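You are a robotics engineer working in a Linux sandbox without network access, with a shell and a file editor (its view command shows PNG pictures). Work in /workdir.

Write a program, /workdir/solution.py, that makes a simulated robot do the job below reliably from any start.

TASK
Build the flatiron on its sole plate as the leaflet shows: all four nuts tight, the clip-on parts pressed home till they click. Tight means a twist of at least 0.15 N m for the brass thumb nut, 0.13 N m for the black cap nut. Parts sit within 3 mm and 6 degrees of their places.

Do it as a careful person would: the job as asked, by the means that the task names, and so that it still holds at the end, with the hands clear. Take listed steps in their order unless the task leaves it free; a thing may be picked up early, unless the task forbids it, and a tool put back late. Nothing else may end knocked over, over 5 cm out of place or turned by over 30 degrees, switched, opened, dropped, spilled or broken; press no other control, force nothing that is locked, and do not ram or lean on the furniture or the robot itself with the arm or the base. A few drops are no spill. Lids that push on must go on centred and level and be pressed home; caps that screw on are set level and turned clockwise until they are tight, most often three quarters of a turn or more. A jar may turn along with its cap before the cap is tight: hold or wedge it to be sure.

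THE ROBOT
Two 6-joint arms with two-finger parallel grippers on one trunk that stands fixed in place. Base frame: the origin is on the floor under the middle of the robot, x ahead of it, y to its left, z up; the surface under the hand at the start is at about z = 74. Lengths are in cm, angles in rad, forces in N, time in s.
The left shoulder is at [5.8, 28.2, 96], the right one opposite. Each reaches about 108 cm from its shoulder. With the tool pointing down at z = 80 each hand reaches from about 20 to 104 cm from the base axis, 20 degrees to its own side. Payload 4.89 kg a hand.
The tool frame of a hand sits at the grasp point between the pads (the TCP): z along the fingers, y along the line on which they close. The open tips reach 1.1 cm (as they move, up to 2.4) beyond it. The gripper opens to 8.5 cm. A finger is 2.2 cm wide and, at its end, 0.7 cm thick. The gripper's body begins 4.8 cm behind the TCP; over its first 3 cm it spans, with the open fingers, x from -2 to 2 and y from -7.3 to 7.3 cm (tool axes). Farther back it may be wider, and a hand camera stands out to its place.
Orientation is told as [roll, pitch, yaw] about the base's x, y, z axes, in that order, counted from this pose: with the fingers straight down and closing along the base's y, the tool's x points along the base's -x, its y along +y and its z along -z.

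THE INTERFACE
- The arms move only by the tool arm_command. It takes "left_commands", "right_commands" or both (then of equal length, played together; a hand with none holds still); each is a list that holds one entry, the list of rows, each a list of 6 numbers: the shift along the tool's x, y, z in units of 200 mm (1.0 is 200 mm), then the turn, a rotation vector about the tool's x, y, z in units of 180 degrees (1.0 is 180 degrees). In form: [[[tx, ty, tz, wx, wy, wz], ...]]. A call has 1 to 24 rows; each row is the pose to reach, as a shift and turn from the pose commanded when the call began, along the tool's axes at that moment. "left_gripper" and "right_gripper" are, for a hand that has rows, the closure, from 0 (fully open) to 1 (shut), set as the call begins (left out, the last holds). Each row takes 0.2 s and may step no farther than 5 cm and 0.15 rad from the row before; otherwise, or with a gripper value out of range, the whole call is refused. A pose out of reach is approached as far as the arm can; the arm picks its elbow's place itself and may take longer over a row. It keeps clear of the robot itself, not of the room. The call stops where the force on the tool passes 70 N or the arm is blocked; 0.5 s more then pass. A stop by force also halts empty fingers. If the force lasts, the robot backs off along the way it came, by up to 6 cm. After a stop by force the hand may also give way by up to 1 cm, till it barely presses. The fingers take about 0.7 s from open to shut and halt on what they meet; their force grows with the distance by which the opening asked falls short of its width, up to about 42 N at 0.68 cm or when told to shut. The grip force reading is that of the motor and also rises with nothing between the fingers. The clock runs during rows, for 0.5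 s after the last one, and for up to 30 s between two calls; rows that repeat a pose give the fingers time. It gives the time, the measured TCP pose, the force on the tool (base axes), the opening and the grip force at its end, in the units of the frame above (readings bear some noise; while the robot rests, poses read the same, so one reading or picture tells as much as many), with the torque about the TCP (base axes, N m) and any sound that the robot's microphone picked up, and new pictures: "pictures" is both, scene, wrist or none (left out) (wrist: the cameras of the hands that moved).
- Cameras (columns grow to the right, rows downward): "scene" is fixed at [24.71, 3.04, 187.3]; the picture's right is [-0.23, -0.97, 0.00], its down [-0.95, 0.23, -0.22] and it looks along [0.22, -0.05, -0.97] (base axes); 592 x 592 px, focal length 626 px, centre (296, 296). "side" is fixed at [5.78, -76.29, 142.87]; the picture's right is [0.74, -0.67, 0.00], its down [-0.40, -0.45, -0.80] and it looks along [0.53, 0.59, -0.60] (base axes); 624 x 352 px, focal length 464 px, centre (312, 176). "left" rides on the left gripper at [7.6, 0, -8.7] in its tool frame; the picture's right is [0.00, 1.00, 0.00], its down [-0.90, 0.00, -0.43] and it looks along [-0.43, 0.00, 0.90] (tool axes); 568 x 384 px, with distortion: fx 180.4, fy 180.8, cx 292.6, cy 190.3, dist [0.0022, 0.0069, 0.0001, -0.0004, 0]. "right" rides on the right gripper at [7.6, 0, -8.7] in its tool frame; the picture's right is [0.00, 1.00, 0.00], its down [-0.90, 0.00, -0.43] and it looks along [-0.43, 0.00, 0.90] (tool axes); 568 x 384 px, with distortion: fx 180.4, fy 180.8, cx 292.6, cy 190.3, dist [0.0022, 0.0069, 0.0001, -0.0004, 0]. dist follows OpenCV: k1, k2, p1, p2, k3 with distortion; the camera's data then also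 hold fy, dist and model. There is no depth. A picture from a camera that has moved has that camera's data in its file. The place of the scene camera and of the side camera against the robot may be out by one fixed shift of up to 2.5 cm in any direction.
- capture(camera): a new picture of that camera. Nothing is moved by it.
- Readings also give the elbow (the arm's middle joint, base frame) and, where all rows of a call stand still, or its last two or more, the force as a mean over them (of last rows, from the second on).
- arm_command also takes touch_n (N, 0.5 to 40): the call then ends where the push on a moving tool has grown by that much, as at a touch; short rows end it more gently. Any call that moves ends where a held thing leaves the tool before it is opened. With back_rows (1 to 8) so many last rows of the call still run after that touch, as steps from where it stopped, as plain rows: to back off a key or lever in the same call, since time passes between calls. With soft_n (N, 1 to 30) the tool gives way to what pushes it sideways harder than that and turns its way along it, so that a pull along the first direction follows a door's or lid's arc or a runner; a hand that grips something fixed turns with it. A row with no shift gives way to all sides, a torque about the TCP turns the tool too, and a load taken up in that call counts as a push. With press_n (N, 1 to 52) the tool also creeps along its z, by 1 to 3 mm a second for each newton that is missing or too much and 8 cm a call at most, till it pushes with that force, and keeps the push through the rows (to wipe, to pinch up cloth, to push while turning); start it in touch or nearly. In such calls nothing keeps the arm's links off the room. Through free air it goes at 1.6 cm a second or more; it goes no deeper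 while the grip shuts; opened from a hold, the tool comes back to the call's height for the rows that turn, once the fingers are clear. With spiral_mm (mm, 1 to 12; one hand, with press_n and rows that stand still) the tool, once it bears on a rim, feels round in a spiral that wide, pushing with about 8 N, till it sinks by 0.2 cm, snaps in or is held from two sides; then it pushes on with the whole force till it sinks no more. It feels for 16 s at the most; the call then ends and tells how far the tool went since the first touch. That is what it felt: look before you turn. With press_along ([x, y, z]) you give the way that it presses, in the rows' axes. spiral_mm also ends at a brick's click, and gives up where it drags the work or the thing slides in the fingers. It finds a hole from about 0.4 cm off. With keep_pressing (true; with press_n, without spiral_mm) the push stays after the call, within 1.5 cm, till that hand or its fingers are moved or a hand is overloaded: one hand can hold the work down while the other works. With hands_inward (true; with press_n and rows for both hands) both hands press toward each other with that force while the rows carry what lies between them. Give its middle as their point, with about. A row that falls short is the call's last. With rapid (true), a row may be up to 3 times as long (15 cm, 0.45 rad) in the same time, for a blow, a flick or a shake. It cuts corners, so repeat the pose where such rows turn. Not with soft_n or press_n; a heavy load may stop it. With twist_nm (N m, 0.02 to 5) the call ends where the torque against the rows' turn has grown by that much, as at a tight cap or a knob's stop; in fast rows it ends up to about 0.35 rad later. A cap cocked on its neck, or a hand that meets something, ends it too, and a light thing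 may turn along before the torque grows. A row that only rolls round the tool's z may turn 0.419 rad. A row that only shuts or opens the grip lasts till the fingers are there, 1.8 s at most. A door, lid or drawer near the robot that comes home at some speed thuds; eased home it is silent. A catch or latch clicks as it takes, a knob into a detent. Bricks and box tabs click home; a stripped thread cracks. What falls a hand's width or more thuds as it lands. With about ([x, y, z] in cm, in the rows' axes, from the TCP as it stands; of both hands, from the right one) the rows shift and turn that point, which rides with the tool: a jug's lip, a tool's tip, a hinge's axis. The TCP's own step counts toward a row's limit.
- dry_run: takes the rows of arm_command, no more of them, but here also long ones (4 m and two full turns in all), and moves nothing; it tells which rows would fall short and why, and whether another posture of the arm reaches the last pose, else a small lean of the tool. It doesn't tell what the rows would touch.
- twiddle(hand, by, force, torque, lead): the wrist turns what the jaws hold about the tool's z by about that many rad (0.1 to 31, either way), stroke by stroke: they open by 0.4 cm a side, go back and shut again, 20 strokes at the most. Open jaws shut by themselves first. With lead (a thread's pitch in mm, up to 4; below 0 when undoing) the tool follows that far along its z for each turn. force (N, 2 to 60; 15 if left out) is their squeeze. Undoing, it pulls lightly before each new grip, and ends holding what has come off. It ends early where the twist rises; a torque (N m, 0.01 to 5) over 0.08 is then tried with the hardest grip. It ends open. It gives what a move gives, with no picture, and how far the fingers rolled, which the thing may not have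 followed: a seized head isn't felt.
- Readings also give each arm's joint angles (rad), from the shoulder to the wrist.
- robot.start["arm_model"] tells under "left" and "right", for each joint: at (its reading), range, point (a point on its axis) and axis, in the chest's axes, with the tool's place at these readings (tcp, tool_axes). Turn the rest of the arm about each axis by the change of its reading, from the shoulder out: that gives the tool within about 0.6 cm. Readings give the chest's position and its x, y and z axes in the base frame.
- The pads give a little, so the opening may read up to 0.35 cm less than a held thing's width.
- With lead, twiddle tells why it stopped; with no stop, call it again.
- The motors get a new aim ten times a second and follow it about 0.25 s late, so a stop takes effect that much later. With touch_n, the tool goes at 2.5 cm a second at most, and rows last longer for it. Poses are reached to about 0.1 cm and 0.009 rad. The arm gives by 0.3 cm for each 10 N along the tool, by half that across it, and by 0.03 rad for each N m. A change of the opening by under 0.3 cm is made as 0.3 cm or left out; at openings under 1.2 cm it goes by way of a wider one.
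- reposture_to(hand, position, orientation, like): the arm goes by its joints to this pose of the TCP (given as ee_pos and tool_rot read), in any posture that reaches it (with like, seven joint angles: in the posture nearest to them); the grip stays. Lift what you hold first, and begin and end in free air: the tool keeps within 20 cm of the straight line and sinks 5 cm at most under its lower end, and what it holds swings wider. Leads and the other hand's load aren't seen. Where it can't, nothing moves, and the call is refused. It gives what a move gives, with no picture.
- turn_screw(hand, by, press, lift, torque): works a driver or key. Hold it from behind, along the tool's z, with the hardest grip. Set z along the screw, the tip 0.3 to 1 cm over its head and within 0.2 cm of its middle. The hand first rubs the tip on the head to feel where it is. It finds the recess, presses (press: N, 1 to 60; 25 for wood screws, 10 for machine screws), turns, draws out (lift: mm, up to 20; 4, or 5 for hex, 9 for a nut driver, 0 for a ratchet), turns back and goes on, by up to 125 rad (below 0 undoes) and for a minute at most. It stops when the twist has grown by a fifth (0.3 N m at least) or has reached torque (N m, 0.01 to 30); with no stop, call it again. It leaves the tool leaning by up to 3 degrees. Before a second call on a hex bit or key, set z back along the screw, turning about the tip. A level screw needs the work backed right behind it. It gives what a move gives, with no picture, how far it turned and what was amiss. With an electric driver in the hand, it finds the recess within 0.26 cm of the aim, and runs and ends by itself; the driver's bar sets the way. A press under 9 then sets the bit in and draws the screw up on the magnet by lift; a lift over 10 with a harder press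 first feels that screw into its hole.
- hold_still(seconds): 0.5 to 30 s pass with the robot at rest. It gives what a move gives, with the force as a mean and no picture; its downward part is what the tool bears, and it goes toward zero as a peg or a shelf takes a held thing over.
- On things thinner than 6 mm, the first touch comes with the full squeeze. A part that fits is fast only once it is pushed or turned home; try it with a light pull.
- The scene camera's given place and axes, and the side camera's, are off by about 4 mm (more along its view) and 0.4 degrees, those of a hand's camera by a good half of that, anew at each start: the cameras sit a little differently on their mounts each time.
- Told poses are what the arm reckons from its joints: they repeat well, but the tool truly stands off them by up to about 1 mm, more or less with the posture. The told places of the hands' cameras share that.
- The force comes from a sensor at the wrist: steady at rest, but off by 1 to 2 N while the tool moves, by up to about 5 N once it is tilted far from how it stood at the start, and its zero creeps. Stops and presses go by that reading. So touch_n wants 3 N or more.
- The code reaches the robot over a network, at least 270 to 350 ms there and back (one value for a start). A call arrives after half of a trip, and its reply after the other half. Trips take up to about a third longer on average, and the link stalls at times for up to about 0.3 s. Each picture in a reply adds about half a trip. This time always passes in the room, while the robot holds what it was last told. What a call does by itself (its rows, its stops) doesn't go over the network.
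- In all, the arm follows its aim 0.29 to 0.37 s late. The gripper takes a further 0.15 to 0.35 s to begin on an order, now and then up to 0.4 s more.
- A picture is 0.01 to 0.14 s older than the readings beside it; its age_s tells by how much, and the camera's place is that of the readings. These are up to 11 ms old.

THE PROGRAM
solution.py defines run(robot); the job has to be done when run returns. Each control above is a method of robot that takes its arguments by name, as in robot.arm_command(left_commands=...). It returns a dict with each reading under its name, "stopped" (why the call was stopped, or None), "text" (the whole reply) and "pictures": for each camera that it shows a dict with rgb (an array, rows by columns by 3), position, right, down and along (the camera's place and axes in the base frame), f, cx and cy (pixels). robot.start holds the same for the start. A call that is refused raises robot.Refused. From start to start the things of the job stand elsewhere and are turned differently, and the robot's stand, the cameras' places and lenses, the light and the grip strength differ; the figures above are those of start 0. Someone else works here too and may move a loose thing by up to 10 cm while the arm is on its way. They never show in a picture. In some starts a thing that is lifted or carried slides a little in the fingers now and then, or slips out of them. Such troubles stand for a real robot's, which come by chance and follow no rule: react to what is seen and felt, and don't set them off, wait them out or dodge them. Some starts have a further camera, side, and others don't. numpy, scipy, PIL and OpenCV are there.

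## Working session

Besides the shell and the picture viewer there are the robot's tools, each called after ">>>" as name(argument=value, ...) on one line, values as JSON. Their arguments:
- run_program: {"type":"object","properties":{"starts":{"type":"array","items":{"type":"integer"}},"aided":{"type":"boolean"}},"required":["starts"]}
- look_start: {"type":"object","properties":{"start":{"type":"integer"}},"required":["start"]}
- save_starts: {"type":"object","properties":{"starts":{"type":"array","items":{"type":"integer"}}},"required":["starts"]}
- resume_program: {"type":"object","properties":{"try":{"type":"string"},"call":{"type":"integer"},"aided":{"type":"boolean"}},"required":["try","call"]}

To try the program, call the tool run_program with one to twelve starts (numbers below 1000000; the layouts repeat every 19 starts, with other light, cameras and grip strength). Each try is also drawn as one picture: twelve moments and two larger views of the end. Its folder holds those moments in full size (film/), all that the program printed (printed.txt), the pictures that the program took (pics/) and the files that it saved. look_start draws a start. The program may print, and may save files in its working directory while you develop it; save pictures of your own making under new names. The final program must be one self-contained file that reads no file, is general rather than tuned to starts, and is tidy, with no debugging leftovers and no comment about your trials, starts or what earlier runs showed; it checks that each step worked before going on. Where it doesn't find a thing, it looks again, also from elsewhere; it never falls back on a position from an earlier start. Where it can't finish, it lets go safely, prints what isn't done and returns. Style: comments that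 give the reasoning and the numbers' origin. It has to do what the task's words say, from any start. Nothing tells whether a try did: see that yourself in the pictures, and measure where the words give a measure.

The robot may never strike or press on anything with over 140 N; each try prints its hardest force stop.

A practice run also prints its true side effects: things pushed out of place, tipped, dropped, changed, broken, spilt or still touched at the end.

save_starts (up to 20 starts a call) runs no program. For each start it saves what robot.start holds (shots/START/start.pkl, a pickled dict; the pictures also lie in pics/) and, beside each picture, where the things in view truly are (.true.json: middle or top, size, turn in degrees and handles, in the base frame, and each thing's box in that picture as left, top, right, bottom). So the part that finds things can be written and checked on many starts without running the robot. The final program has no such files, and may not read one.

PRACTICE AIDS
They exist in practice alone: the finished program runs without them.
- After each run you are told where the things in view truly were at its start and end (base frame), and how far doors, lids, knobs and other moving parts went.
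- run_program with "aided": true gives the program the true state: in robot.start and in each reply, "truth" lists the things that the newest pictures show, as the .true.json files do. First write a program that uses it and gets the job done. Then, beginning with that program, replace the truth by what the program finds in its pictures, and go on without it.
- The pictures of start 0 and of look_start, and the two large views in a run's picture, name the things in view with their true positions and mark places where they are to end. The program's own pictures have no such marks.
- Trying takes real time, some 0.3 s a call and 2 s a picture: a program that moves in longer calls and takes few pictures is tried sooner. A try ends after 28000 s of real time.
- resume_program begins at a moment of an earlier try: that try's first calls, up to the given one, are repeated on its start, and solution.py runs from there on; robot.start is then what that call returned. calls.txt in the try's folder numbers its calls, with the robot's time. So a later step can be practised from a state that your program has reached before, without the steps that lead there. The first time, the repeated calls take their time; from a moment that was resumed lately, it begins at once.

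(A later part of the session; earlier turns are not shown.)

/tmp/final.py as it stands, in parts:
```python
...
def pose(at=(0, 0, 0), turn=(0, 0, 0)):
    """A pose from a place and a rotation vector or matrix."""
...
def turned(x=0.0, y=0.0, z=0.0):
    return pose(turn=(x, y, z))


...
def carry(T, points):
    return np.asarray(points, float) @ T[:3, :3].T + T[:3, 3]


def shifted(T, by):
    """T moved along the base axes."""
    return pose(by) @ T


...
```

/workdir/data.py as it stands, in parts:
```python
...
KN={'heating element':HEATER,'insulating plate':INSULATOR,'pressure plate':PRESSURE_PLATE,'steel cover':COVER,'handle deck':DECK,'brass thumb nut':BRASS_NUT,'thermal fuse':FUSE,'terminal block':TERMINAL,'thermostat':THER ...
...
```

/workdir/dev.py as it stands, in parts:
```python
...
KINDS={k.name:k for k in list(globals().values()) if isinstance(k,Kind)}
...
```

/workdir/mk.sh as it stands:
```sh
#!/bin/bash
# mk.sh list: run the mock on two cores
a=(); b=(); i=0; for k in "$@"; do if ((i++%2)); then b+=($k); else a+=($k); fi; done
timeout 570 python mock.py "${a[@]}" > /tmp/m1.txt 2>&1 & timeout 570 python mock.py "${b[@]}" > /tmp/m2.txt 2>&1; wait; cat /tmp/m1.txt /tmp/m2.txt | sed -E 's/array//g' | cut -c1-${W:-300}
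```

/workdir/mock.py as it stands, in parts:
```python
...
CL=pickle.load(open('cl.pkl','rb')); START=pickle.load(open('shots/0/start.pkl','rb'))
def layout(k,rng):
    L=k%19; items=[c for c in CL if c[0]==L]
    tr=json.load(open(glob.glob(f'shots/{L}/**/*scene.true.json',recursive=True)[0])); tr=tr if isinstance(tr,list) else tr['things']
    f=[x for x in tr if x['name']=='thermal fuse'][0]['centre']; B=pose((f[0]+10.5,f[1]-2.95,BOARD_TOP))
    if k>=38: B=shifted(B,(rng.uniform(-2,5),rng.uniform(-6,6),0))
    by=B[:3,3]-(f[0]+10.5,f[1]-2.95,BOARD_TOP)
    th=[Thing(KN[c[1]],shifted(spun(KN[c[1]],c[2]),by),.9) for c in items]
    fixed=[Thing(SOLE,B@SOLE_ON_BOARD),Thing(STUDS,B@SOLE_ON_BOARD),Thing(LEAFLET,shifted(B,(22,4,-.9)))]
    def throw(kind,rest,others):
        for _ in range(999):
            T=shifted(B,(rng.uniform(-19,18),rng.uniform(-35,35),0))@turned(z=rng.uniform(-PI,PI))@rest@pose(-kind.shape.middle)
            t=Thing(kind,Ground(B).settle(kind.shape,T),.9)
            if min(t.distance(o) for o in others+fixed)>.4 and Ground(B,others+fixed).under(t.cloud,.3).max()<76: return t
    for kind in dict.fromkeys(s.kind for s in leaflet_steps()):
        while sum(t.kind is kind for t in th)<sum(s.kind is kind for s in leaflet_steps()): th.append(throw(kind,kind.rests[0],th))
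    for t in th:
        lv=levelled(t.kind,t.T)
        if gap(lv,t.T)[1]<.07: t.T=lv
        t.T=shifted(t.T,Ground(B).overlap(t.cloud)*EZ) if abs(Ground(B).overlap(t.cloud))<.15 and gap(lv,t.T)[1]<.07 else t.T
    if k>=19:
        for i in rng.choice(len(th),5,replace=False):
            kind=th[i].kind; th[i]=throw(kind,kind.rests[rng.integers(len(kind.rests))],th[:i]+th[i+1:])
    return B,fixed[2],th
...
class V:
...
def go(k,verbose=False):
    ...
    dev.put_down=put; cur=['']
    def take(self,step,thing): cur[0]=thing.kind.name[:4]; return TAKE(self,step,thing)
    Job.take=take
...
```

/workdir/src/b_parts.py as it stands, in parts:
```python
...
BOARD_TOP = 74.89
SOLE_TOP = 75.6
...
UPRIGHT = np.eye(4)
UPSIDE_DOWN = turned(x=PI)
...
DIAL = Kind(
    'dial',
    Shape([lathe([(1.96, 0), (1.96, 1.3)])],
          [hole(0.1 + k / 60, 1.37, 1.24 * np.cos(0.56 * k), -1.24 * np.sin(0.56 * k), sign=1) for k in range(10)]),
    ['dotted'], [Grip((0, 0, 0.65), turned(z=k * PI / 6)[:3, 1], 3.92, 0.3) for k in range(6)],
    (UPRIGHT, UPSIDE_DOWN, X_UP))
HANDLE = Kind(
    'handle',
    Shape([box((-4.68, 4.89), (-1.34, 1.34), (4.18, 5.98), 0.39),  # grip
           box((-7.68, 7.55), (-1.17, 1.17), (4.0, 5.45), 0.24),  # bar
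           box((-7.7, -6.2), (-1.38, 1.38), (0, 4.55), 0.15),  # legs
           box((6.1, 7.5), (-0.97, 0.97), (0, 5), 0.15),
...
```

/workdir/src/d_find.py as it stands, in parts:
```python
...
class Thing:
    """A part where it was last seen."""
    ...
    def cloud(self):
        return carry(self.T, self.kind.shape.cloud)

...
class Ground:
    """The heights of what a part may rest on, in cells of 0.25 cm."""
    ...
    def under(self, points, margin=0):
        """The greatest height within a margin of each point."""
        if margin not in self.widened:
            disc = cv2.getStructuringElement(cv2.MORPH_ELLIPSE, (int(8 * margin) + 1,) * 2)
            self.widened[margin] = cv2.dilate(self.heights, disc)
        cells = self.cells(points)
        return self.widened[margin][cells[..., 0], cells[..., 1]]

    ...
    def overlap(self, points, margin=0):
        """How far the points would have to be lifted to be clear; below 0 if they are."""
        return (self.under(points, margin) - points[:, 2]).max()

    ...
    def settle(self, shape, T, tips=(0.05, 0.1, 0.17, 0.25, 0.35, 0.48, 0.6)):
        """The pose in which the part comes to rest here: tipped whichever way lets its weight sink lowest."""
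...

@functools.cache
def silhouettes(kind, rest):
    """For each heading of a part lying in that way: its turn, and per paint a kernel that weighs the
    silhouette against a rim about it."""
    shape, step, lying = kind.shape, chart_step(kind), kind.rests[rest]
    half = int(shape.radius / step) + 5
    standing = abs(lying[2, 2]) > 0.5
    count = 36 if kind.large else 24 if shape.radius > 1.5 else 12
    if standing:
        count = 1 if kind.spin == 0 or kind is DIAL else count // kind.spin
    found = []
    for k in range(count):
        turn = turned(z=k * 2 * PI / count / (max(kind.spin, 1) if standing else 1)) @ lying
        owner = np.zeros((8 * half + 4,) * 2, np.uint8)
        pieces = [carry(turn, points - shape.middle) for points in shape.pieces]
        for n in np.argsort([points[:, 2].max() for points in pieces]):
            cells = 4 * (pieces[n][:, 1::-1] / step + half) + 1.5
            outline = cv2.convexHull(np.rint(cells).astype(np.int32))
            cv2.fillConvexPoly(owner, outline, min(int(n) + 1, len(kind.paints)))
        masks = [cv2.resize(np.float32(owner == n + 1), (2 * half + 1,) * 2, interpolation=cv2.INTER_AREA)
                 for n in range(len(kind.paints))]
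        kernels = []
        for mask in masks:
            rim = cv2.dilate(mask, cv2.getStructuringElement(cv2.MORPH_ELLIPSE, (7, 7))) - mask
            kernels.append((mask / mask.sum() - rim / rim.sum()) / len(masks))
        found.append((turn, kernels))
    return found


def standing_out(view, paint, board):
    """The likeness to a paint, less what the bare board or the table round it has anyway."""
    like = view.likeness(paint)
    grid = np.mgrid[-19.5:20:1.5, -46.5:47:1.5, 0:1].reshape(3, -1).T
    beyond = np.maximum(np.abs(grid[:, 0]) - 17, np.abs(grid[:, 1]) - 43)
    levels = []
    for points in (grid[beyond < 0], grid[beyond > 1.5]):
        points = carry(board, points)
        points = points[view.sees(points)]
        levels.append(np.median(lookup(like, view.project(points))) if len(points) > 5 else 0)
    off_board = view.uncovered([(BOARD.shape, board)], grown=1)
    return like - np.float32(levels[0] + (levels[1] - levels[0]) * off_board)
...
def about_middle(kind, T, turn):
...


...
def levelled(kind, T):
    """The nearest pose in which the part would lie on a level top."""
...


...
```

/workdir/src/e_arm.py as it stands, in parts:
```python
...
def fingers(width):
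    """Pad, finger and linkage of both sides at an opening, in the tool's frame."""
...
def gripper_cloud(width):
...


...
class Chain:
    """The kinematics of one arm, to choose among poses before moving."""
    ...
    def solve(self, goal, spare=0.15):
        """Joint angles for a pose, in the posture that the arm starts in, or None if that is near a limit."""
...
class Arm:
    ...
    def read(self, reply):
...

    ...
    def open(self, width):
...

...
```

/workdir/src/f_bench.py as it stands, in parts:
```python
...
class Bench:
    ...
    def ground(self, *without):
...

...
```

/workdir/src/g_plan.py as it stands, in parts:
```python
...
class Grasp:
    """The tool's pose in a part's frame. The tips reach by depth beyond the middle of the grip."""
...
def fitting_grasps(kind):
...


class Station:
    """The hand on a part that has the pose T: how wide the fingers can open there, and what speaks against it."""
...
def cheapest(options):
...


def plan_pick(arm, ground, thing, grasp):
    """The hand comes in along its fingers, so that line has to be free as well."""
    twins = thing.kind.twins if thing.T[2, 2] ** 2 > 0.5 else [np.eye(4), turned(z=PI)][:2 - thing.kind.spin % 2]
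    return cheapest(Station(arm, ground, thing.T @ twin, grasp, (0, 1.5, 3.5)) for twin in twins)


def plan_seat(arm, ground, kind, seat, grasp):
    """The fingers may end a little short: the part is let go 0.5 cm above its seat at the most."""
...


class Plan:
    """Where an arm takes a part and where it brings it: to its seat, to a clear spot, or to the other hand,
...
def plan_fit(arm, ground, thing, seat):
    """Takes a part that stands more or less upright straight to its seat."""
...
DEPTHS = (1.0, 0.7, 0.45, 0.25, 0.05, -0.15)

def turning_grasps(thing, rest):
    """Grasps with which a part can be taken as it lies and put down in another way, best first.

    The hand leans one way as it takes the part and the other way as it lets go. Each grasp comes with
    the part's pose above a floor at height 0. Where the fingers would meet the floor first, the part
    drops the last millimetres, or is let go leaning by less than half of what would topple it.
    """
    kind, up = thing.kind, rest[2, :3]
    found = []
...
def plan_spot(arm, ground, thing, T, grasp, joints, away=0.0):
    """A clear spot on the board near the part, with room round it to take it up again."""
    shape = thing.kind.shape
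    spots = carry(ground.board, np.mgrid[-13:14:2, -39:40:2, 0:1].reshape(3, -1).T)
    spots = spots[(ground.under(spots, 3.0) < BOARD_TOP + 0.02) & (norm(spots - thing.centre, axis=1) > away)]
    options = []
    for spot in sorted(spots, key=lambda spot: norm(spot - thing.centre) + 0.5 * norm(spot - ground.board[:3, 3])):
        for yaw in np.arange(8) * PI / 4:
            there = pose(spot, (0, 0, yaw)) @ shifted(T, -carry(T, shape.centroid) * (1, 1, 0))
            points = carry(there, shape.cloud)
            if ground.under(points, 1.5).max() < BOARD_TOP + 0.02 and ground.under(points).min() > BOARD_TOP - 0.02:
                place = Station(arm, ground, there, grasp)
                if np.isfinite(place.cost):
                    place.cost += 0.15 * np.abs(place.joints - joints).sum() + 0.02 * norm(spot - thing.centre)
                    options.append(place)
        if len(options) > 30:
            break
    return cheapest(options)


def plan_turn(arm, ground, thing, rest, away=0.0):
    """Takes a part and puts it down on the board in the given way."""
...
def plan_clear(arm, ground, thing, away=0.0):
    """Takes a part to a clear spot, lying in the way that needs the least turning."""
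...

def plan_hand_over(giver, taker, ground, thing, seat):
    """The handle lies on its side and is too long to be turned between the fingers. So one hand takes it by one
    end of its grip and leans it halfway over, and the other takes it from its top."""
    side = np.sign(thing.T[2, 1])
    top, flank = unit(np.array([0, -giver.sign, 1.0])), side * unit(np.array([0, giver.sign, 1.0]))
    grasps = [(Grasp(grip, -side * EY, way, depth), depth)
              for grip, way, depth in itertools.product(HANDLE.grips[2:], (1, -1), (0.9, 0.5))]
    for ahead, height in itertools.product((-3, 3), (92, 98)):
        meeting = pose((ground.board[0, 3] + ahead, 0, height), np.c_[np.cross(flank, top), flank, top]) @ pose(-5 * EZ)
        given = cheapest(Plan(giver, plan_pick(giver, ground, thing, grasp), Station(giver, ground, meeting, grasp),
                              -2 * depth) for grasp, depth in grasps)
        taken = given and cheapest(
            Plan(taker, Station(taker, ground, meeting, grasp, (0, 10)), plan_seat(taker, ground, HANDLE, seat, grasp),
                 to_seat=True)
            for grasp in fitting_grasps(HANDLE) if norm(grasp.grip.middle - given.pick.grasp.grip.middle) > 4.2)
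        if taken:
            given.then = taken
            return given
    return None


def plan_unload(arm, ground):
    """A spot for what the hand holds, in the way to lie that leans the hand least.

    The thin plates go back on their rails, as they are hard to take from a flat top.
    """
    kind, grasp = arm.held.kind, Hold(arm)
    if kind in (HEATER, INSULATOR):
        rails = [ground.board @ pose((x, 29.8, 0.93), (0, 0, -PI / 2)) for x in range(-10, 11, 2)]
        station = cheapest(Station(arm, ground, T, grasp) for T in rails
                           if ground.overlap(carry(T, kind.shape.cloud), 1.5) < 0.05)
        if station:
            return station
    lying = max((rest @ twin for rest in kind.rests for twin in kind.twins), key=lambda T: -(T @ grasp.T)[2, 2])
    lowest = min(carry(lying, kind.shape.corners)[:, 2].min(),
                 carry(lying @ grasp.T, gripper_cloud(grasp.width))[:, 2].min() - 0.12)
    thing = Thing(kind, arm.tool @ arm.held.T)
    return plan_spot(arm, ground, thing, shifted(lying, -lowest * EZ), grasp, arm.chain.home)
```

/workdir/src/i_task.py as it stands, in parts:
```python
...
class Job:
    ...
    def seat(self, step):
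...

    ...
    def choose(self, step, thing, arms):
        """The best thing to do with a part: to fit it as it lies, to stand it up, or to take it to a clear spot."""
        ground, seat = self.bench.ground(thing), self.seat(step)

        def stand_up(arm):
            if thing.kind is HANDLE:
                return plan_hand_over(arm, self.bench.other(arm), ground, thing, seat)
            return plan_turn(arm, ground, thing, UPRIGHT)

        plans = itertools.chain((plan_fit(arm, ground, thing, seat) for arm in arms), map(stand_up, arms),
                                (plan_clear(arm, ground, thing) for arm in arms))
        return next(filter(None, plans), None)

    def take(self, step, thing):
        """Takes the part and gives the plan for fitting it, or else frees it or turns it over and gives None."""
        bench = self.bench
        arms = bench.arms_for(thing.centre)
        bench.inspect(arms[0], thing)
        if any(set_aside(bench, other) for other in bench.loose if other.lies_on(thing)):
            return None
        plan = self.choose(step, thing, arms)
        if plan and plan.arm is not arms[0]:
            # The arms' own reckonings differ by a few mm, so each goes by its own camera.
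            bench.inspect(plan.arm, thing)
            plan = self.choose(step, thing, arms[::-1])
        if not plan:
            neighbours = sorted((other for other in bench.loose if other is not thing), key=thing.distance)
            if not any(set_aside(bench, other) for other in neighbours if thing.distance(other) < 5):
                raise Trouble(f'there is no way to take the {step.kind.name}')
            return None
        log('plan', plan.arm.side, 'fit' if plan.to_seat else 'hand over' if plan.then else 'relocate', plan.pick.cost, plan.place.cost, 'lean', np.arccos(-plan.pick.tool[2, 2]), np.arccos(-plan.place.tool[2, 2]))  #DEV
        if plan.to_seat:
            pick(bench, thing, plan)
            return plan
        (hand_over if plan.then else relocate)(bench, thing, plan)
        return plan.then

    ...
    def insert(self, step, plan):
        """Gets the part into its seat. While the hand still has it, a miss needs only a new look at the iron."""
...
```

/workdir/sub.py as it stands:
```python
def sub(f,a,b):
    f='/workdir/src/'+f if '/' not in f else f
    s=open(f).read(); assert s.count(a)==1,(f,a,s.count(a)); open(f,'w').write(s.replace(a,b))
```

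```bash
cd /workdir; sed -i "s/np.arccos(-plan.pick.tool\[2, 2\]), np.arccos(-plan.place.tool\[2, 2\])/[round(float(np.arccos(min(1, -s.tool[2, 2]))), 2) for s in (plan.pick, plan.place)]/" src/i_task.py; cat > why.py <<'E'
from mock import *
def why(arm,g,T,grasp,backs=(0,),raised=0):
    tool=T@grasp.T; P=shifted(tool,raised*EZ); w=min(grasp.width+.6,8.5); c=carry(P,gripper_cloud(w)); d=g.under(c)-c[:,2]
    c2=carry(shifted(P,.08*EZ),gripper_cloud(grasp.width)); d2=g.under(c2)-c2[:,2]
    return f"open {d.max():.2f}@{carry(inv(P),c[d.argmax()]).round(1)} shut {d2.max():.2f}@{carry(inv(P),c2[d2.argmax()]).round(1)} ik {arm.chain.solve(tool) is not None},{arm.chain.solve(shifted(P,10*EZ),.06) is not None}"
k=int(sys.argv[1]); kind=KINDS[sys.argv[2]]
class Stop(Exception): pass
C=Job.choose; cnt=[int(sys.argv[3]) if sys.argv[3:] else 0]
def choose(self,step,thing,arms):
    if thing.kind is kind:
        cnt[0]-=1
        if cnt[0]<0:
            g=self.bench.ground(thing); seat=self.seat(step); print(thing.centre,thing.T[2,:3],thing.cloud[:,2].min())
            for arm in arms:
                for gr in fitting_grasps(kind)[:4]:
                    print(arm.side,'pick',plan_pick(arm,g,thing,gr) is not None,why(arm,g,thing.T,gr),'| seat',plan_seat(arm,g,kind,seat,gr) is not None,why(arm,g,seat,gr,raised=.5))
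            raise Stop
    return C(self,step,thing,arms)
Job.choose=choose
try: go(k)
except Stop: pass
E
python why.py 2 fuse; python why.py 2 'cord guard' 1; python why.py 3 lamp; python why.py 18 'pressure plate'; python why.py 3 'insulating plate'
```

```text
[ 40.599 -10.249  76.207] [ 1.    -0.     0.017] 74.92206380553537
left pick False open 14.76@[ 10.4  -1.3 -11.3] shut 14.68@[ 10.3  -1.3 -11.3] ik False,False | seat True open -0.14@[-1.1 -0.9  2.4] shut -0.22@[-1.1 -0.6  2.4] ik True,True
left pick False open 10.47@[ -6.1   1.  -11.1] shut 10.39@[ -6.    1.  -11.1] ik False,False | seat True open -0.14@[-1.1 -0.8  2.4] shut -0.22@[-1.1 -0.6  2.4] ik True,True
right pick False open 14.76@[ 10.4  -1.3 -11.3] shut 14.68@[ 10.3  -1.3 -11.3] ik False,False | seat True open -0.14@[-1.1 -0.9  2.4] shut -0.22@[-1.1 -0.6  2.4] ik True,True
right pick False open 10.47@[ -6.1   1.  -11.1] shut 10.39@[ -6.    1.  -11.1] ik True,True | seat True open -0.14@[-1.1 -0.8  2.4] shut -0.22@[-1.1 -0.6  2.4] ik True,True
[ 38.   -42.47  76.69] [-0. -0.  1.] 74.88999938964844
right pick False open -0.27@[-1.1 -1.8  2.4] shut -0.33@[-1.1 -1.5  2.4] ik False,True | seat True open -0.79@[-1.1  1.1  2.4] shut -0.85@[-1.1 -1.   2.4] ik True,True
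right pick False open -0.27@[-1.1 -1.8  2.4] shut -0.33@[-1.1 -1.5  2.4] ik False,True | seat True open -0.79@[-0.8 -1.1  2.4] shut -0.85@[-0.8 -1.   2.4] ik True,True
left pick False open -0.27@[-1.1 -1.8  2.4] shut -0.33@[-1.1 -1.5  2.4] ik True,False | seat True open -0.79@[-1.1  1.1  2.4] shut -0.85@[-1.1 -1.   2.4] ik True,True
left pick False open -0.27@[-1.1 -1.8  2.4] shut -0.33@[-1.1 -1.5  2.4] ik True,False | seat True open -0.79@[-0.8 -1.1  2.4] shut -0.85@[-0.8 -1.   2.4] ik True,True
[85.238  5.273 75.433] [0.077 0.    0.997] 74.68479804338426
left pick False open 0.01@[ 1.1 -1.7  2.4] shut -0.06@[ 1.1 -1.3  2.4] ik True,True | seat False open -0.75@[-0.9 -1.   2.4] shut -0.82@[-0.9 -0.7  2.4] ik False,False
left pick False open 0.01@[-1.1 -1.6  2.4] shut -0.06@[-1.1 -1.4  2.4] ik True,True | seat False open -0.75@[-1.1 -1.1  2.4] shut -0.82@[-1.1 -1.2  2.4] ik False,False
right pick False open 0.01@[ 1.1 -1.7  2.4] shut -0.06@[ 1.1 -1.3  2.4] ik True,False | seat True open -0.75@[-0.9 -1.   2.4] shut -0.82@[-0.9 -0.7  2.4] ik True,True
right pick False open 0.01@[-1.1 -1.6  2.4] shut -0.06@[-1.1 -1.4  2.4] ik True,False | seat True open -0.75@[-1.1 -1.1  2.4] shut -0.82@[-1.1 -1.2  2.4] ik True,True
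[75.58  10.083 75.204] [ 0. -0.  1.] 74.60425775985748
left pick False open 0.10@[-1.1 -4.   1.7] shut 0.18@[-1.1 -3.7  1.8] ik True,True | seat True open -1.50@[-1.1 -4.   1.7] shut -0.61@[-1.1 -3.   1.8] ik True,True
left pick False open 0.10@[-1.1  3.3  1.7] shut 0.18@[-1.1  3.   1.8] ik True,True | seat True open -1.50@[-1.1 -4.   1.7] shut -0.61@[-1.1 -3.2  1.8] ik True,True
left pick False open -0.05@[-1.1 -4.   1.7] shut 0.03@[-1.1 -3.7  1.8] ik True,True | seat True open -1.65@[-1.1 -4.   1.7] shut -0.76@[-1.1 -3.   1.8] ik True,True
left pick False open -0.05@[-1.1  3.3  1.7] shut 0.03@[-1.1  3.   1.8] ik True,True | seat True open -1.65@[-1.1 -4.   1.7] shut -0.76@[-1.1 -3.2  1.8] ik True,True
right pick False open 0.10@[-1.1 -4.   1.7] shut 0.18@[-1.1 -3.7  1.8] ik True,True | seat True open -1.50@[-1.1 -4.   1.7] shut -0.61@[-1.1 -3.   1.8] ik True,True
right pick False open 0.10@[-1.1  3.3  1.7] shut 0.18@[-1.1  3.   1.8] ik True,True | seat True open -1.50@[-1.1 -4.   1.7] shut -0.61@[-1.1 -3.2  1.8] ik True,True
right pick False open -0.05@[-1.1 -4.   1.7] shut 0.03@[-1.1 -3.7  1.8] ik True,True | seat True open -1.65@[-1.1 -4.   1.7] shut -0.76@[-1.1 -3.   1.8] ik True,True
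right pick False open -0.05@[-1.1  3.3  1.7] shut 0.03@[-1.1  3.   1.8] ik True,True | seat True open -1.65@[-1.1 -4.   1.7] shut -0.76@[-1.1 -3.2  1.8] ik True,True
[ 88.033 -27.562  75.1  ] [-0.097 -0.228  0.969] 74.08118224857911
right pick False open 0.72@[-2.1  6.8 -2.7] shut 0.46@[-0.4 -3.7  1.8] ik True,True | seat True open -0.67@[-1.1 -4.   1.7] shut -0.18@[-1.1 -3.   1.8] ik True,True
right pick False open 0.72@[ 2.1 -6.8 -2.7] shut 0.46@[0.4 3.7 1.8] ik True,True | seat True open -0.67@[-1.1 -4.   1.7] shut -0.18@[-1.1 -3.2  1.8] ik True,True
right pick False open -0.09@[-1.1  4.   1.7] shut -0.09@[-1.1  3.7  1.8] ik True,True | seat True open -0.67@[-1.1 -4.   1.7] shut -0.18@[-1.1 -3.   1.8] ik True,True
right pick False open -0.09@[ 1.1 -4.   1.7] shut -0.09@[ 1.1 -3.7  1.8] ik True,True | seat True open -0.67@[-1.1 -4.   1.7] shut -0.18@[-1.1 -3.2  1.8] ik True,True
left pick False open 0.72@[-2.1  6.8 -2.7] shut 0.46@[-0.4 -3.7  1.8] ik False,False | seat True open -0.67@[-1.1 -4.   1.7] shut -0.18@[-1.1 -3.   1.8] ik True,True
left pick False open 0.72@[ 2.1 -6.8 -2.7] shut 0.46@[0.4 3.7 1.8] ik False,False | seat True open -0.67@[-1.1 -4.   1.7] shut -0.18@[-1.1 -3.2  1.8] ik True,True
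left pick False open -0.09@[-1.1  4.   1.7] shut -0.09@[-1.1  3.7  1.8] ik False,False | seat True open -0.67@[-1.1 -4.   1.7] shut -0.18@[-1.1 -3.   1.8] ik True,True
left pick False open -0.09@[ 1.1 -4.   1.7] shut -0.09@[ 1.1 -3.7  1.8] ik False,False | seat True open -0.67@[-1.1 -4.   1.7] shut -0.18@[-1.1 -3.2  1.8] ik True,True
```

```bash
cd /workdir; python - <<'E'
from sub import sub
sub('./mock.py','''    for t in th:
        lv=levelled(t.kind,t.T)
        if gap(lv,t.T)[1]<.07: t.T=lv
        t.T=shifted(t.T,Ground(B).overlap(t.cloud)*EZ) if abs(Ground(B).overlap(t.cloud))<.15 and gap(lv,t.T)[1]<.07 else t.T
''','''    for t in th:
        if t.kind in(FUSE,HEATER,INSULATOR,DECK):
            c=[x for x in tr if KN[x['name']] is t.kind][0]['centre']; t.T=pose(by+c,(0,0,-PI/2))@pose(-t.kind.shape.middle); continue
        lv=levelled(t.kind,t.T)
        if gap(lv,t.T)[1]<.07: t.T=lv
        if t.cloud[:,2].min()<75.3 and not(t.kind is HANDLE and t.T[2,2]>.9): t.T=shifted(t.T,Ground(B).overlap(carry(t.T,t.kind.shape.points))*EZ*(1 if gap(lv,t.T)[1]<.07 else .5))
''')
sub('g_plan.py','''    """A clear spot on the board near the part, with room round it to take it up again."""
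    shape = thing.kind.shape
    spots = carry(ground.board, np.mgrid[-13:14:2, -39:40:2, 0:1].reshape(3, -1).T)
    spots = spots[(ground.under(spots, 3.0) < BOARD_TOP + 0.02) & (norm(spots - thing.centre, axis=1) > away)]
''','''    """A clear spot on the board near the part, with room round it for either hand to take it up again.

    With its fingers down, an arm works freely from 38 to 80 cm off its shoulder.
    """
    shape = thing.kind.shape
    spots = carry(ground.board, np.mgrid[-13:14:2, -39:40:2, 0:1].reshape(3, -1).T)
    spots = spots[(ground.under(spots, 3.0) < BOARD_TOP + 0.02) & (norm(spots - thing.centre, axis=1) > away)]
    for side in (1, -1):
        spots = spots[np.abs(norm(spots[:, :2] - arm.chain.points[0, :2] * (1, side), axis=1) - 59) < 21]
''')
sub('i_task.py','''        ground, seat = self.bench.ground(thing), self.seat(step)

''','''        ground, seat = self.bench.ground(thing), self.seat(step)
        away = 5 if thing.T[2, 2] > 0.75 else 0  # an upright part that can't be fitted is in a bad place

''')
sub('i_task.py','''plan_turn(arm, ground, thing, UPRIGHT)''','''plan_turn(arm, ground, thing, UPRIGHT, away)''')
sub('i_task.py','''(plan_clear(arm, ground, thing) for arm in arms))''','''(plan_clear(arm, ground, thing, 5) for arm in arms))''')
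E
python - <<'E'
import sys; sys.path.insert(0,'/workdir')
from mock import *
c=Chain(START['arm_model']['left'],START['chest position']); print(c.points[0])
for z in (77,88,95):
    print(z,[r for r in range(26,96,2) if c.solve(pose((c.points[0][0]+r*.9,c.points[0][1]-r*.436,z))@DOWN) is not None])
E
./mk.sh 0 1 2 3 4 5 6 7 8 9 10 11 12 13 14 15 16 17 18
```

```text
[ 6.01 42.   95.99]
77 [34, 36, 38, 40, 42, 44, 46, 48, 50, 52, 54, 56, 58, 60, 62, 64, 66, 68, 70, 72, 74, 76, 78, 80, 82, 84, 86, 88, 90]
88 [28, 30, 32, 34, 36, 38, 40, 42, 44, 46, 48, 50, 52, 54, 56, 58, 60, 62, 64, 66, 68, 70, 72, 74, 76, 78, 80, 82, 84, 86, 88]
95 [26, 28, 30, 32, 34, 36, 38, 40, 42, 44, 46, 48, 50, 52, 54, 56, 58, 60, 62, 64, 66, 68, 70, 72, 74, 76, 78, 80, 82, 84, 86, 88]
0 FAILED 2417s cpu 38 term:r-rel ther:l-rel hand:r-han heel:r-rel heel:r-rel cord:l-rel cord:r-rel cord:l-rel cord:r-rel cord:l-rel cord:r-rel !!the cord guard does not stay upright cord:l-rel cord:r-rel cord:l-rel cord:r-rel cord:l-rel cord:r-rel !!the cord guard does not stay upright
2 OK 2079s cpu 17 bras:l-rel term:r-rel ther:r-rel dial:l-rel dial:l-rel hand:r-han heel:r-rel cord:r-rel(3.1)
4 OK 1997s cpu 13 term:r-rel ther:r-rel aside[handle True] hand:r-han heel:r-rel cord:l-rel
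6 FAILED 1650s cpu 8 term:l-rel ther:r-rel cap :l-fit(3.2) !!there is no way to take the dial !!there is no way to take the dial
8 OK 2163s cpu 29 pres:l-rel term:l-rel ther:r-rel(3.0) ther:r-rel dial:l-rel dial:l-rel hand:r-han heel:r-rel heel:r-rel cord:l-rel(3.0)
10 CRASH Traceback (most recent call last):
  File "/workdir/mock.py", line 88, in <module>
    try: go(int(k))
         ~~^^^^^^^^
  File "/workdir/mock.py", line 62, in go
    rng=np.random.default_rng(k); B,L,th=layout(k,rng); r=Fake(); out=[]
                                         ~~~~~~^^^^^^^
  File "/workdir/mock.py", line 12, in layout
    th=[Thing(KN[c[1]],shifted(spun(KN[c[1]],c[2]),by),.9) for c in items]
                               ~~~~^^^^^^^^^^^^^^^
  File "/workdir/src/d_find.py", line 264, in spun
    return T if kind.spin else T @ turned(z=heading(T[2]))
                                                    ~^^^
TypeError: 'NoneType' object is not subscriptable

1 OK 2029s cpu 20 term:l-rel ther:r-rel hand:r-han heel:r-rel heel:r-rel heel:r-rel cord:r-rel
3 OK 2046s cpu 19 term:r-rel ther:l-rel dial:l-rel hand:r-han lamp:l-rel heel:l-rel cord:r-rel
5 OK 1992s cpu 12 term:r-rel term:r-rel ther:l-rel hand:r-han heel:r-rel cord:l-rel
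7 FAILED 2250s cpu 45 term:l-rel ther:l-rel hand:r-han heel:r-rel heel:r-rel heel:r-rel heel:r-rel heel:r-rel heel:r-rel !!the heel rest does not stay upright heel:r-rel heel:r-rel heel:r-rel heel:r-rel heel:r-rel heel:r-rel !!the heel rest does not stay upright
9 OK 2154s cpu 18 bras:r-rel term:l-rel ther:l-rel dial:l-rel(3.2) dial:l-rel hand:r-han heel:r-rel heel:r-rel heel:r-rel(3.1) cord:r-rel
11 FAILED 2384s cpu 37 bras:r-rel term:r-rel(3.3) ther:r-rel cap :l-rel heel:r-rel cord:l-rel cord:l-rel cord:l-rel cord:l-rel cord:l-rel cord:l-rel !!the cord guard does not stay upright cord:l-rel cord:l-rel cord:l-rel cord:l-rel cord:l-rel cord:l-rel !!the cord guard does not stay upright
13 FAILED 2393s cpu 44 term:r-rel ther:r-rel ther:r-rel hand:r-han heel:l-rel heel:l-fit(3.0) cord:r-rel cord:r-rel cord:r-rel cord:r-rel cord:r-rel cord:r-rel !!the cord guard does not stay upright cord:r-rel cord:r-rel cord:r-rel cord:r-rel cord:r-rel cord:r-rel !!the cord guard does not stay upri
15 OK 2053s cpu 19 term:l-rel ther:r-rel(3.4) deck:r-fit(3.3) hand:r-han heel:r-rel heel:r-rel heel:r-rel cord:r-rel
17 OK 2070s cpu 19 term:r-rel ther:r-rel dial:l-rel dial:l-rel heel:l-rel heel:r-rel heel:r-rel(3.1) cord:r-rel
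```

```bash
cd /workdir; sed -i 's/for c in CL if c\[0\]==L\]/for c in CL if c[0]==L and c[2] is not None]/' mock.py; python - <<'E'
from sub import sub
sub('g_plan.py','works freely from 38 to 80 cm off its shoulder.','works freely from 37 to 85 cm off its first axis.')
sub('g_plan.py','- 59) < 21]','- 61) < 24]')
E
python why.py 0 'cord guard' 1 | head -3; python why.py 7 'heel rest' 0 | head -1;  python why.py 7 'heel rest' 1 | head -3; python why.py 7 'heel rest' 2 | head -1; python why.py 6 dial | head -5;  python why.py 11 'cord guard' 1 | head -3; python -c "
from mock import *
for c in CL:
    if c[2] is not None and (c[4]<.5 or abs(np.degrees(np.arccos(c[2][2,2].clip(-1,1)))-c[3]['tilt'])>12 and c[1]!='fuse'): print(c[0],c[1],round(c[4],2),c[3]['tilt'],round(np.degrees(np.arccos(c[2][2,2].clip(-1,1)))),end='; ')
"
```

```text
[68.881 -6.331 75.615] [ 0.992 -0.    -0.13 ] 74.88977283033972
right pick False open 22.28@[ 10.4  -3.  -13. ] shut 22.20@[ 10.3  -3.  -13. ] ik False,False | seat True open -0.79@[-1.1  1.1  2.4] shut -0.85@[-1.1 -1.   2.4] ik True,True
right pick False open 18.07@[ -6.1   2.4 -13.4] shut 17.99@[ -6.    2.4 -13.4] ik False,False | seat True open -0.79@[-0.8 -1.1  2.4] shut -0.85@[-0.8 -1.   2.4] ik True,True
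[ 82.324 -15.935  75.59 ] [1. 0. 0.] 74.88999938964844
[79.041 -1.409 75.59 ] [1. 0. 0.] 74.88999938964844
left pick False open 31.36@[  7.4   2.7 -27.1] shut 31.28@[  7.3   2.7 -27.1] ik False,False | seat True open -2.38@[-1.1 -3.   1.9] shut -2.33@[-1.1 -2.9  1.9] ik True,True
left pick False open 31.15@[ -7.2  -3.  -26.8] shut 31.07@[ -7.1  -3.  -26.8] ik False,False | seat True open -2.38@[ 0.9 -3.   1.9] shut -2.33@[ 0.9 -2.7  1.9] ik True,True
[77.041  4.591 75.59 ] [1. 0. 0.] 74.88999938964844
[48.656  0.827 75.241] [ 0.073 -0.469 -0.88 ] 73.7389089092327
left pick False open 39.23@[  4.5   3.6 -36. ] shut 39.15@[  4.5   3.5 -35.9] ik False,False | seat True open -0.88@[-1.1 -3.   2.2] shut -0.88@[-1.1 -2.7  2.2] ik True,True
left pick False open 39.22@[ -1.5   0.6 -36. ] shut 39.14@[ -1.5   0.6 -35.9] ik False,False | seat True open -0.88@[-1.1 -3.   2.2] shut -0.88@[-1.1 -2.7  2.2] ik True,True
left pick False open 39.39@[  1.5   0.6 -36. ] shut 39.31@[  1.5   0.6 -35.9] ik False,False | seat True open -0.88@[-1.1 -3.   2.2] shut -0.88@[-1.1 -2.6  2.2] ik True,True
left pick False open 39.39@[ -1.5  -0.6 -36. ] shut 39.31@[ -1.5  -0.6 -35.9] ik False,False | seat True open -0.88@[-1.1 -3.   2.2] shut -0.88@[-1.1 -2.7  2.2] ik True,True
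[64.169 18.55  75.615] [ 0.992  0.    -0.13 ] 74.88977283033972
left pick False open 34.72@[  6.9   1.8 -22.6] shut 34.64@[  6.8   1.8 -22.6] ik False,False | seat True open -0.79@[-1.1  1.1  2.4] shut -0.85@[-1.1 -1.   2.4] ik True,True
left pick False open 33.55@[ -5.7   3.6 -22.3] shut 33.47@[ -5.6   3.6 -22.3] ik False,False | seat True open -0.79@[-0.8 -1.1  2.4] shut -0.85@[-0.8 -1.   2.4] ik True,True
0 cover 0.47 0 1; 0 heel rest 0.27 100 88; Traceback (most recent call last):
  File "<string>", line 4, in <module>
    if c[2] is not None and (c[4]<.5 or abs(np.degrees(np.arccos(c[2][2,2].clip(-1,1)))-c[3]['tilt'])>12 and c[1]!='fuse'): print(c[0],c[1],round(c[4],2),c[3]['tilt'],round(np.degrees(np.arccos(c[2][2,2].clip(-1,1)))),end='; ')
                                                                                        ~~~~^^^^^^^^
KeyError: 'tilt'
```

```bash
cd /workdir; python - <<'E'
from sub import sub
sub('./mock.py','''        lv=levelled(t.kind,t.T)
''','''        if t.kind is DIAL and t.T[2,2]<0: t.T=about_middle(DIAL,t.T,UPSIDE_DOWN)
        lv=levelled(t.kind,t.T)
''')
s=open('src/g_plan.py').read()
a=s.index('def turning_grasps'); b=s.index('def plan_hand_over')
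s=s[:a]+'''@functools.cache
def turning_grasps(kind, rest):
    """Grasps with which a part can be put down in its rest of that number, best first.

    The hand leans one way as it takes the part and the other way as it lets go. Each grasp comes with
    the part's pose above a floor at height 0. Where the fingers would meet the floor first, the part
    drops the last millimetres, or is let go leaning by less than half of what would topple it.
    """
    rest = kind.rests[rest]
    up = rest[2, :3]
    found = []
    for grip in kind.grips:
        if abs(grip.across @ up) > 0.2:
            continue
        aside = np.cross(grip.across, up)
        for way, lean, short in itertools.product((1, -1), np.arange(0, 1.15, 0.09), (0, 0.12, 0.24, 0.36)):
            approach = -np.cos(lean) * up - way * np.sin(lean) * aside
            T = rest @ pose(turn=-way * short * grip.across)
            base = carry(rest, kind.shape.corners - kind.shape.centroid)
            foot = base[base[:, 2] < base[:, 2].min() + 0.05]
            if short > min(lean, 0.5 * np.arctan2(np.abs(foot @ (rest[:3, :3] @ aside)).max(), -foot[0, 2])):
                continue
            T = shifted(T, -carry(T, kind.shape.corners)[:, 2].min() * EZ)
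            for side, depth, offset in itertools.product((1, -1), DEPTHS, np.arange(-3, 4) * 0.25):
                grasp = Grasp(grip, approach, side, depth, offset)
                drop = max(0.0, 0.12 - lowest_point(T @ grasp.T, grip.width))
                if drop < 0.35:
                    cost = 6 * short + 8 * drop + 3 * (1 - depth) ** 2 + 3 * (depth < 0) + 2 * offset ** 2 + 0.5 * lean
                    found.append((cost + 0.2 * norm(grip.middle - kind.shape.centroid), grasp, shifted(T, drop * EZ)))
    return sorted(found, key=lambda option: option[0])


def lowest_point(tool, width):
    return min((shape.corners @ tool[2, :3]).min() for shape in (fingers(width), HAND)) + tool[2, 3]


def turning_picks(arm, ground, thing, rest):
    """The best few of the turning grasps that the part allows where it lies, each as a station and a pose."""
    kind, floor = thing.kind, ground.under(thing.cloud).min()
    found = []
    for cost, grasp, T in turning_grasps(kind, next(k for k, way in enumerate(kind.rests) if way is rest)):
        if found and cost > min(option[0] for option in found):
            break
        tools = (T @ grasp.T for T in same_poses(thing))
        if any(tool[2, 2] < -0.45 and lowest_point(tool, grasp.width) > floor + 0.12 for tool in tools):
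            pick = plan_pick(arm, ground, thing, grasp)
            if pick:
                found.append((cost + 0.6 * pick.cost, pick, T))
    return [option[1:] for option in sorted(found, key=lambda option: option[0])[:4]]


def clear_spots(arm, ground, thing, T, grasp, joints, away=0.0):
    """Stations at clear spots on the board near the part, with room round them for either hand to work.

    With its fingers down, an arm works freely from 37 to 85 cm off its first axis.
    """
    shape = thing.kind.shape
    spots = carry(ground.board, np.mgrid[-13:14:2, -39:40:2, 0:1].reshape(3, -1).T)
    spots = spots[(ground.under(spots, 3.0) < BOARD_TOP + 0.02) & (norm(spots - thing.centre, axis=1) > away)]
    for side in (1, -1):
        spots = spots[np.abs(norm(spots[:, :2] - arm.chain.points[0, :2] * (1, side), axis=1) - 61) < 24]
    # A leaning hand needs room, so spots away from the iron and the leaflet come first.
    crowding = np.maximum(ground.under(spots, 9.0) - SOLE_TOP - 3, 0)
    costs = norm(spots - thing.centre, axis=1) + 0.5 * norm(spots - ground.board[:3, 3], axis=1) + 2 * crowding
    options = []
    for spot in spots[np.argsort(costs)]:
        for yaw in np.arange(8) * PI / 4:
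            there = pose(spot, (0, 0, yaw)) @ shifted(T, -carry(T, shape.centroid) * (1, 1, 0))
            points = carry(there, shape.cloud)
            if ground.under(points, 1.5).max() < BOARD_TOP + 0.02 and ground.under(points).min() > BOARD_TOP - 0.02:
                place = Station(arm, ground, there, grasp)
                if np.isfinite(place.cost):
                    place.cost += 0.15 * np.abs(place.joints - joints).sum() + 0.02 * norm(spot - thing.centre)
                    options.append(place)
        if len(options) > 30:
            break
    return sorted(options, key=lambda place: place.cost)


def plan_turn(arm, ground, thing, rest, away, usable):
    """Takes a part and puts it down on the board in the given way, where it will be usable."""
    kind = thing.kind
    plans = (Plan(arm, pick, place) for pick, T in turning_picks(arm, ground, thing, rest)
             for place in clear_spots(arm, ground, thing, T, pick.grasp, pick.joints, away))
    return next((plan for plan in itertools.islice(plans, 30)
                 if usable(Thing(kind, ground.settle(kind.shape, levelled(kind, plan.place.T), tips=())))), None)


def plan_clear(arm, ground, thing, away, usable=bool):
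    """Takes a part to a clear spot, lying in the way that needs the least turning."""
    kind = thing.kind
    for rest in sorted(kind.rests, key=lambda rest: -max((thing.T @ twin)[2, :3] @ rest[2, :3] for twin in kind.twins)):
        plan = rest is not UPSIDE_DOWN and plan_turn(arm, ground, thing, rest, away, usable)
        if plan:
            return plan
    return None


'''+s[b:]
s=s.replace('''def plan_pick(arm, ground, thing, grasp):
    """The hand comes in along its fingers, so that line has to be free as well."""
    twins = thing.kind.twins if thing.T[2, 2] ** 2 > 0.5 else [np.eye(4), turned(z=PI)][:2 - thing.kind.spin % 2]
    return cheapest(Station(arm, ground, thing.T @ twin, grasp, (0, 1.5, 3.5)) for twin in twins)
''','''def same_poses(thing):
    """The poses in which a part looks as it does; of one on its side, only those that keep its y level."""
    twins = thing.kind.twins if thing.T[2, 2] ** 2 > 0.5 else [np.eye(4), turned(z=PI)][:2 - thing.kind.spin % 2]
    return [thing.T @ twin for twin in twins]


def plan_pick(arm, ground, thing, grasp):
    """The hand comes in along its fingers, so that line has to be free as well."""
    return cheapest(Station(arm, ground, T, grasp, (0, 1.5, 3.5)) for T in same_poses(thing))
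''')
s=s.replace('''    return plan_spot(arm, ground, thing, shifted(lying, -lowest * EZ), grasp, arm.chain.home)
''','''    return cheapest(clear_spots(arm, ground, thing, shifted(lying, -lowest * EZ), grasp, arm.chain.home))
''').replace('''                 carry(lying @ grasp.T, gripper_cloud(grasp.width))[:, 2].min() - 0.12)''','''                 lowest_point(lying @ grasp.T, grasp.width) - 0.12)''')
s=s.replace('''    lowest = min(carry(lying, kind.shape.corners)[:, 2].min(),
                 lowest_point(''','''    lowest = min(carry(lying, kind.shape.corners)[:, 2].min(), lowest_point(''')
s+='''

def plan_next(arms, ground, thing, seat):
    """The best thing to do with a part: to fit it as it lies, to stand it up where it can then be taken, or to
    bring it to a clear spot from where one of those will work."""
    def first(plans):
        return next(filter(None, plans), None)

    def fitting(thing):
        return first(plan_fit(arm, ground, thing, seat) for arm in arms)

    def standing(thing):
        if thing.kind is HANDLE:
            return first(plan_hand_over(*pair, ground, thing, seat) for pair in (arms, arms[::-1]))
        # An upright part that can't be fitted is in a bad place.
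        return first(plan_turn(arm, ground, thing, UPRIGHT, 5 * (thing.T[2, 2] > 0.75), fitting) for arm in arms)

    def clearing(usable):
        return first(plan_clear(arm, ground, thing, 3, usable) for arm in arms)

    return (fitting(thing) or standing(thing) or clearing(lambda there: fitting(there) or standing(there))
            or clearing(bool))
'''
open('src/g_plan.py','w').write(s)
s=open('src/i_task.py').read()
a=s.index('    def choose(self'); b=s.index('    def take(self')
s=s[:a]+s[b:]
s=s.replace("self.choose(step, thing, arms)","plan_next(arms, bench.ground(thing), thing, self.seat(step))").replace("self.choose(step, thing, arms[::-1])","plan_next(arms[::-1], bench.ground(thing), thing, self.seat(step))")
open('src/i_task.py','w').write(s)
sub('./why.py','''C=Job.choose;''','''C=dev.plan_next;''')
sub('./why.py','''def choose(self,step,thing,arms):''','''def choose(arms,g,thing,seat):''')
sub('./why.py','''g=self.bench.ground(thing); seat=self.seat(step); ''','')
sub('./why.py','''C(self,step,thing,arms)
Job.choose=choose''','''C(arms,g,thing,seat)
dev.plan_next=choose''')
E
grep -n "rests" src/b_parts.py | head; ./mk.sh 0 1 2 3 4 5 6 7 8 9 10 11 12 13 14 15 16 17 18
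```

```text
48:    rests:  the ways in which it may lie
52:    def __init__(self, name, shape, paints, grips=(), rests=(UPRIGHT,), spin=1):
53:        self.name, self.shape, self.paints, self.grips, self.rests, self.spin = name, shape, paints, grips, rests, spin
55:        self.two_faced = any(rest is UPSIDE_DOWN for rest in rests)
0 OK 2007s cpu 19 term:r-rel ther:l-rel hand:r-han heel:r-rel cord:l-rel cord:r-rel
2 OK 2002s cpu 16 bras:l-rel term:r-rel ther:r-rel hand:r-han heel:r-rel cord:r-rel(3.1)
4 OK 2004s cpu 15 term:r-rel ther:r-rel aside[handle True] hand:r-han heel:r-rel cord:l-rel
6 FAILED 1783s cpu 41 term:l-rel ther:r-rel cap :l-fit(3.2) dial:l-fit(3.2) hand:r-han !!there is no way to take the lamp !!there is no way to take the lamp
8 OK 2045s cpu 27 pres:l-rel term:l-rel ther:r-rel(3.0) ther:r-rel hand:r-han heel:r-rel cord:l-rel(3.0)
10 OK 1991s cpu 14 term:r-rel ther:r-rel hand:r-han heel:l-rel heel:l-rel cord:l-rel(2.6)
12 OK 2022s cpu 25 term:l-rel ther:r-rel cap :l-rel hand:r-han heel:l-rel heel:l-rel cord:r-rel(3.2)
14 OK 2058s cpu 24 term:r-rel ther:r-rel hand:r-han heel:l-rel heel:r-rel cord:l-rel cord:r-rel
16 OK 2043s cpu 24 term:r-rel term:r-rel(3.3) ther:r-rel hand:r-han heel:r-rel heel:l-rel cord:l-rel
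18 OK 2067s cpu 20 term:r-rel ther:r-rel(3.1) cap :r-rel cap :r-rel heel:r-rel heel:r-rel cord:l-rel
1 OK 1995s cpu 21 term:l-rel ther:r-rel hand:r-han heel:r-rel heel:r-rel cord:r-rel
3 OK 2044s cpu 19 term:r-rel ther:l-rel dial:l-rel hand:r-han lamp:l-rel heel:l-rel cord:r-rel
5 OK 1995s cpu 14 term:r-rel term:r-rel ther:l-rel hand:r-han heel:r-rel cord:l-rel
7 OK 2047s cpu 26 term:l-rel ther:l-rel hand:r-han heel:r-rel heel:l-rel cord:r-rel cord:r-rel
9 OK 2051s cpu 15 bras:r-rel term:l-rel ther:l-rel hand:r-han heel:r-rel heel:r-rel cord:r-rel
11 OK 2035s cpu 23 bras:r-rel term:r-rel(3.3) ther:r-rel cap :l-rel heel:r-rel cord:l-rel cord:l-rel
13 OK 2057s cpu 28 term:r-rel ther:r-rel ther:l-rel hand:r-han heel:l-rel cord:r-rel cord:r-rel
15 OK 2018s cpu 16 term:l-rel ther:r-rel(3.4) deck:r-fit(3.3) hand:r-han heel:r-rel heel:r-rel cord:r-rel
17 OK 1957s cpu 14 term:r-rel ther:r-rel heel:l-rel heel:l-rel cord:r-rel
```

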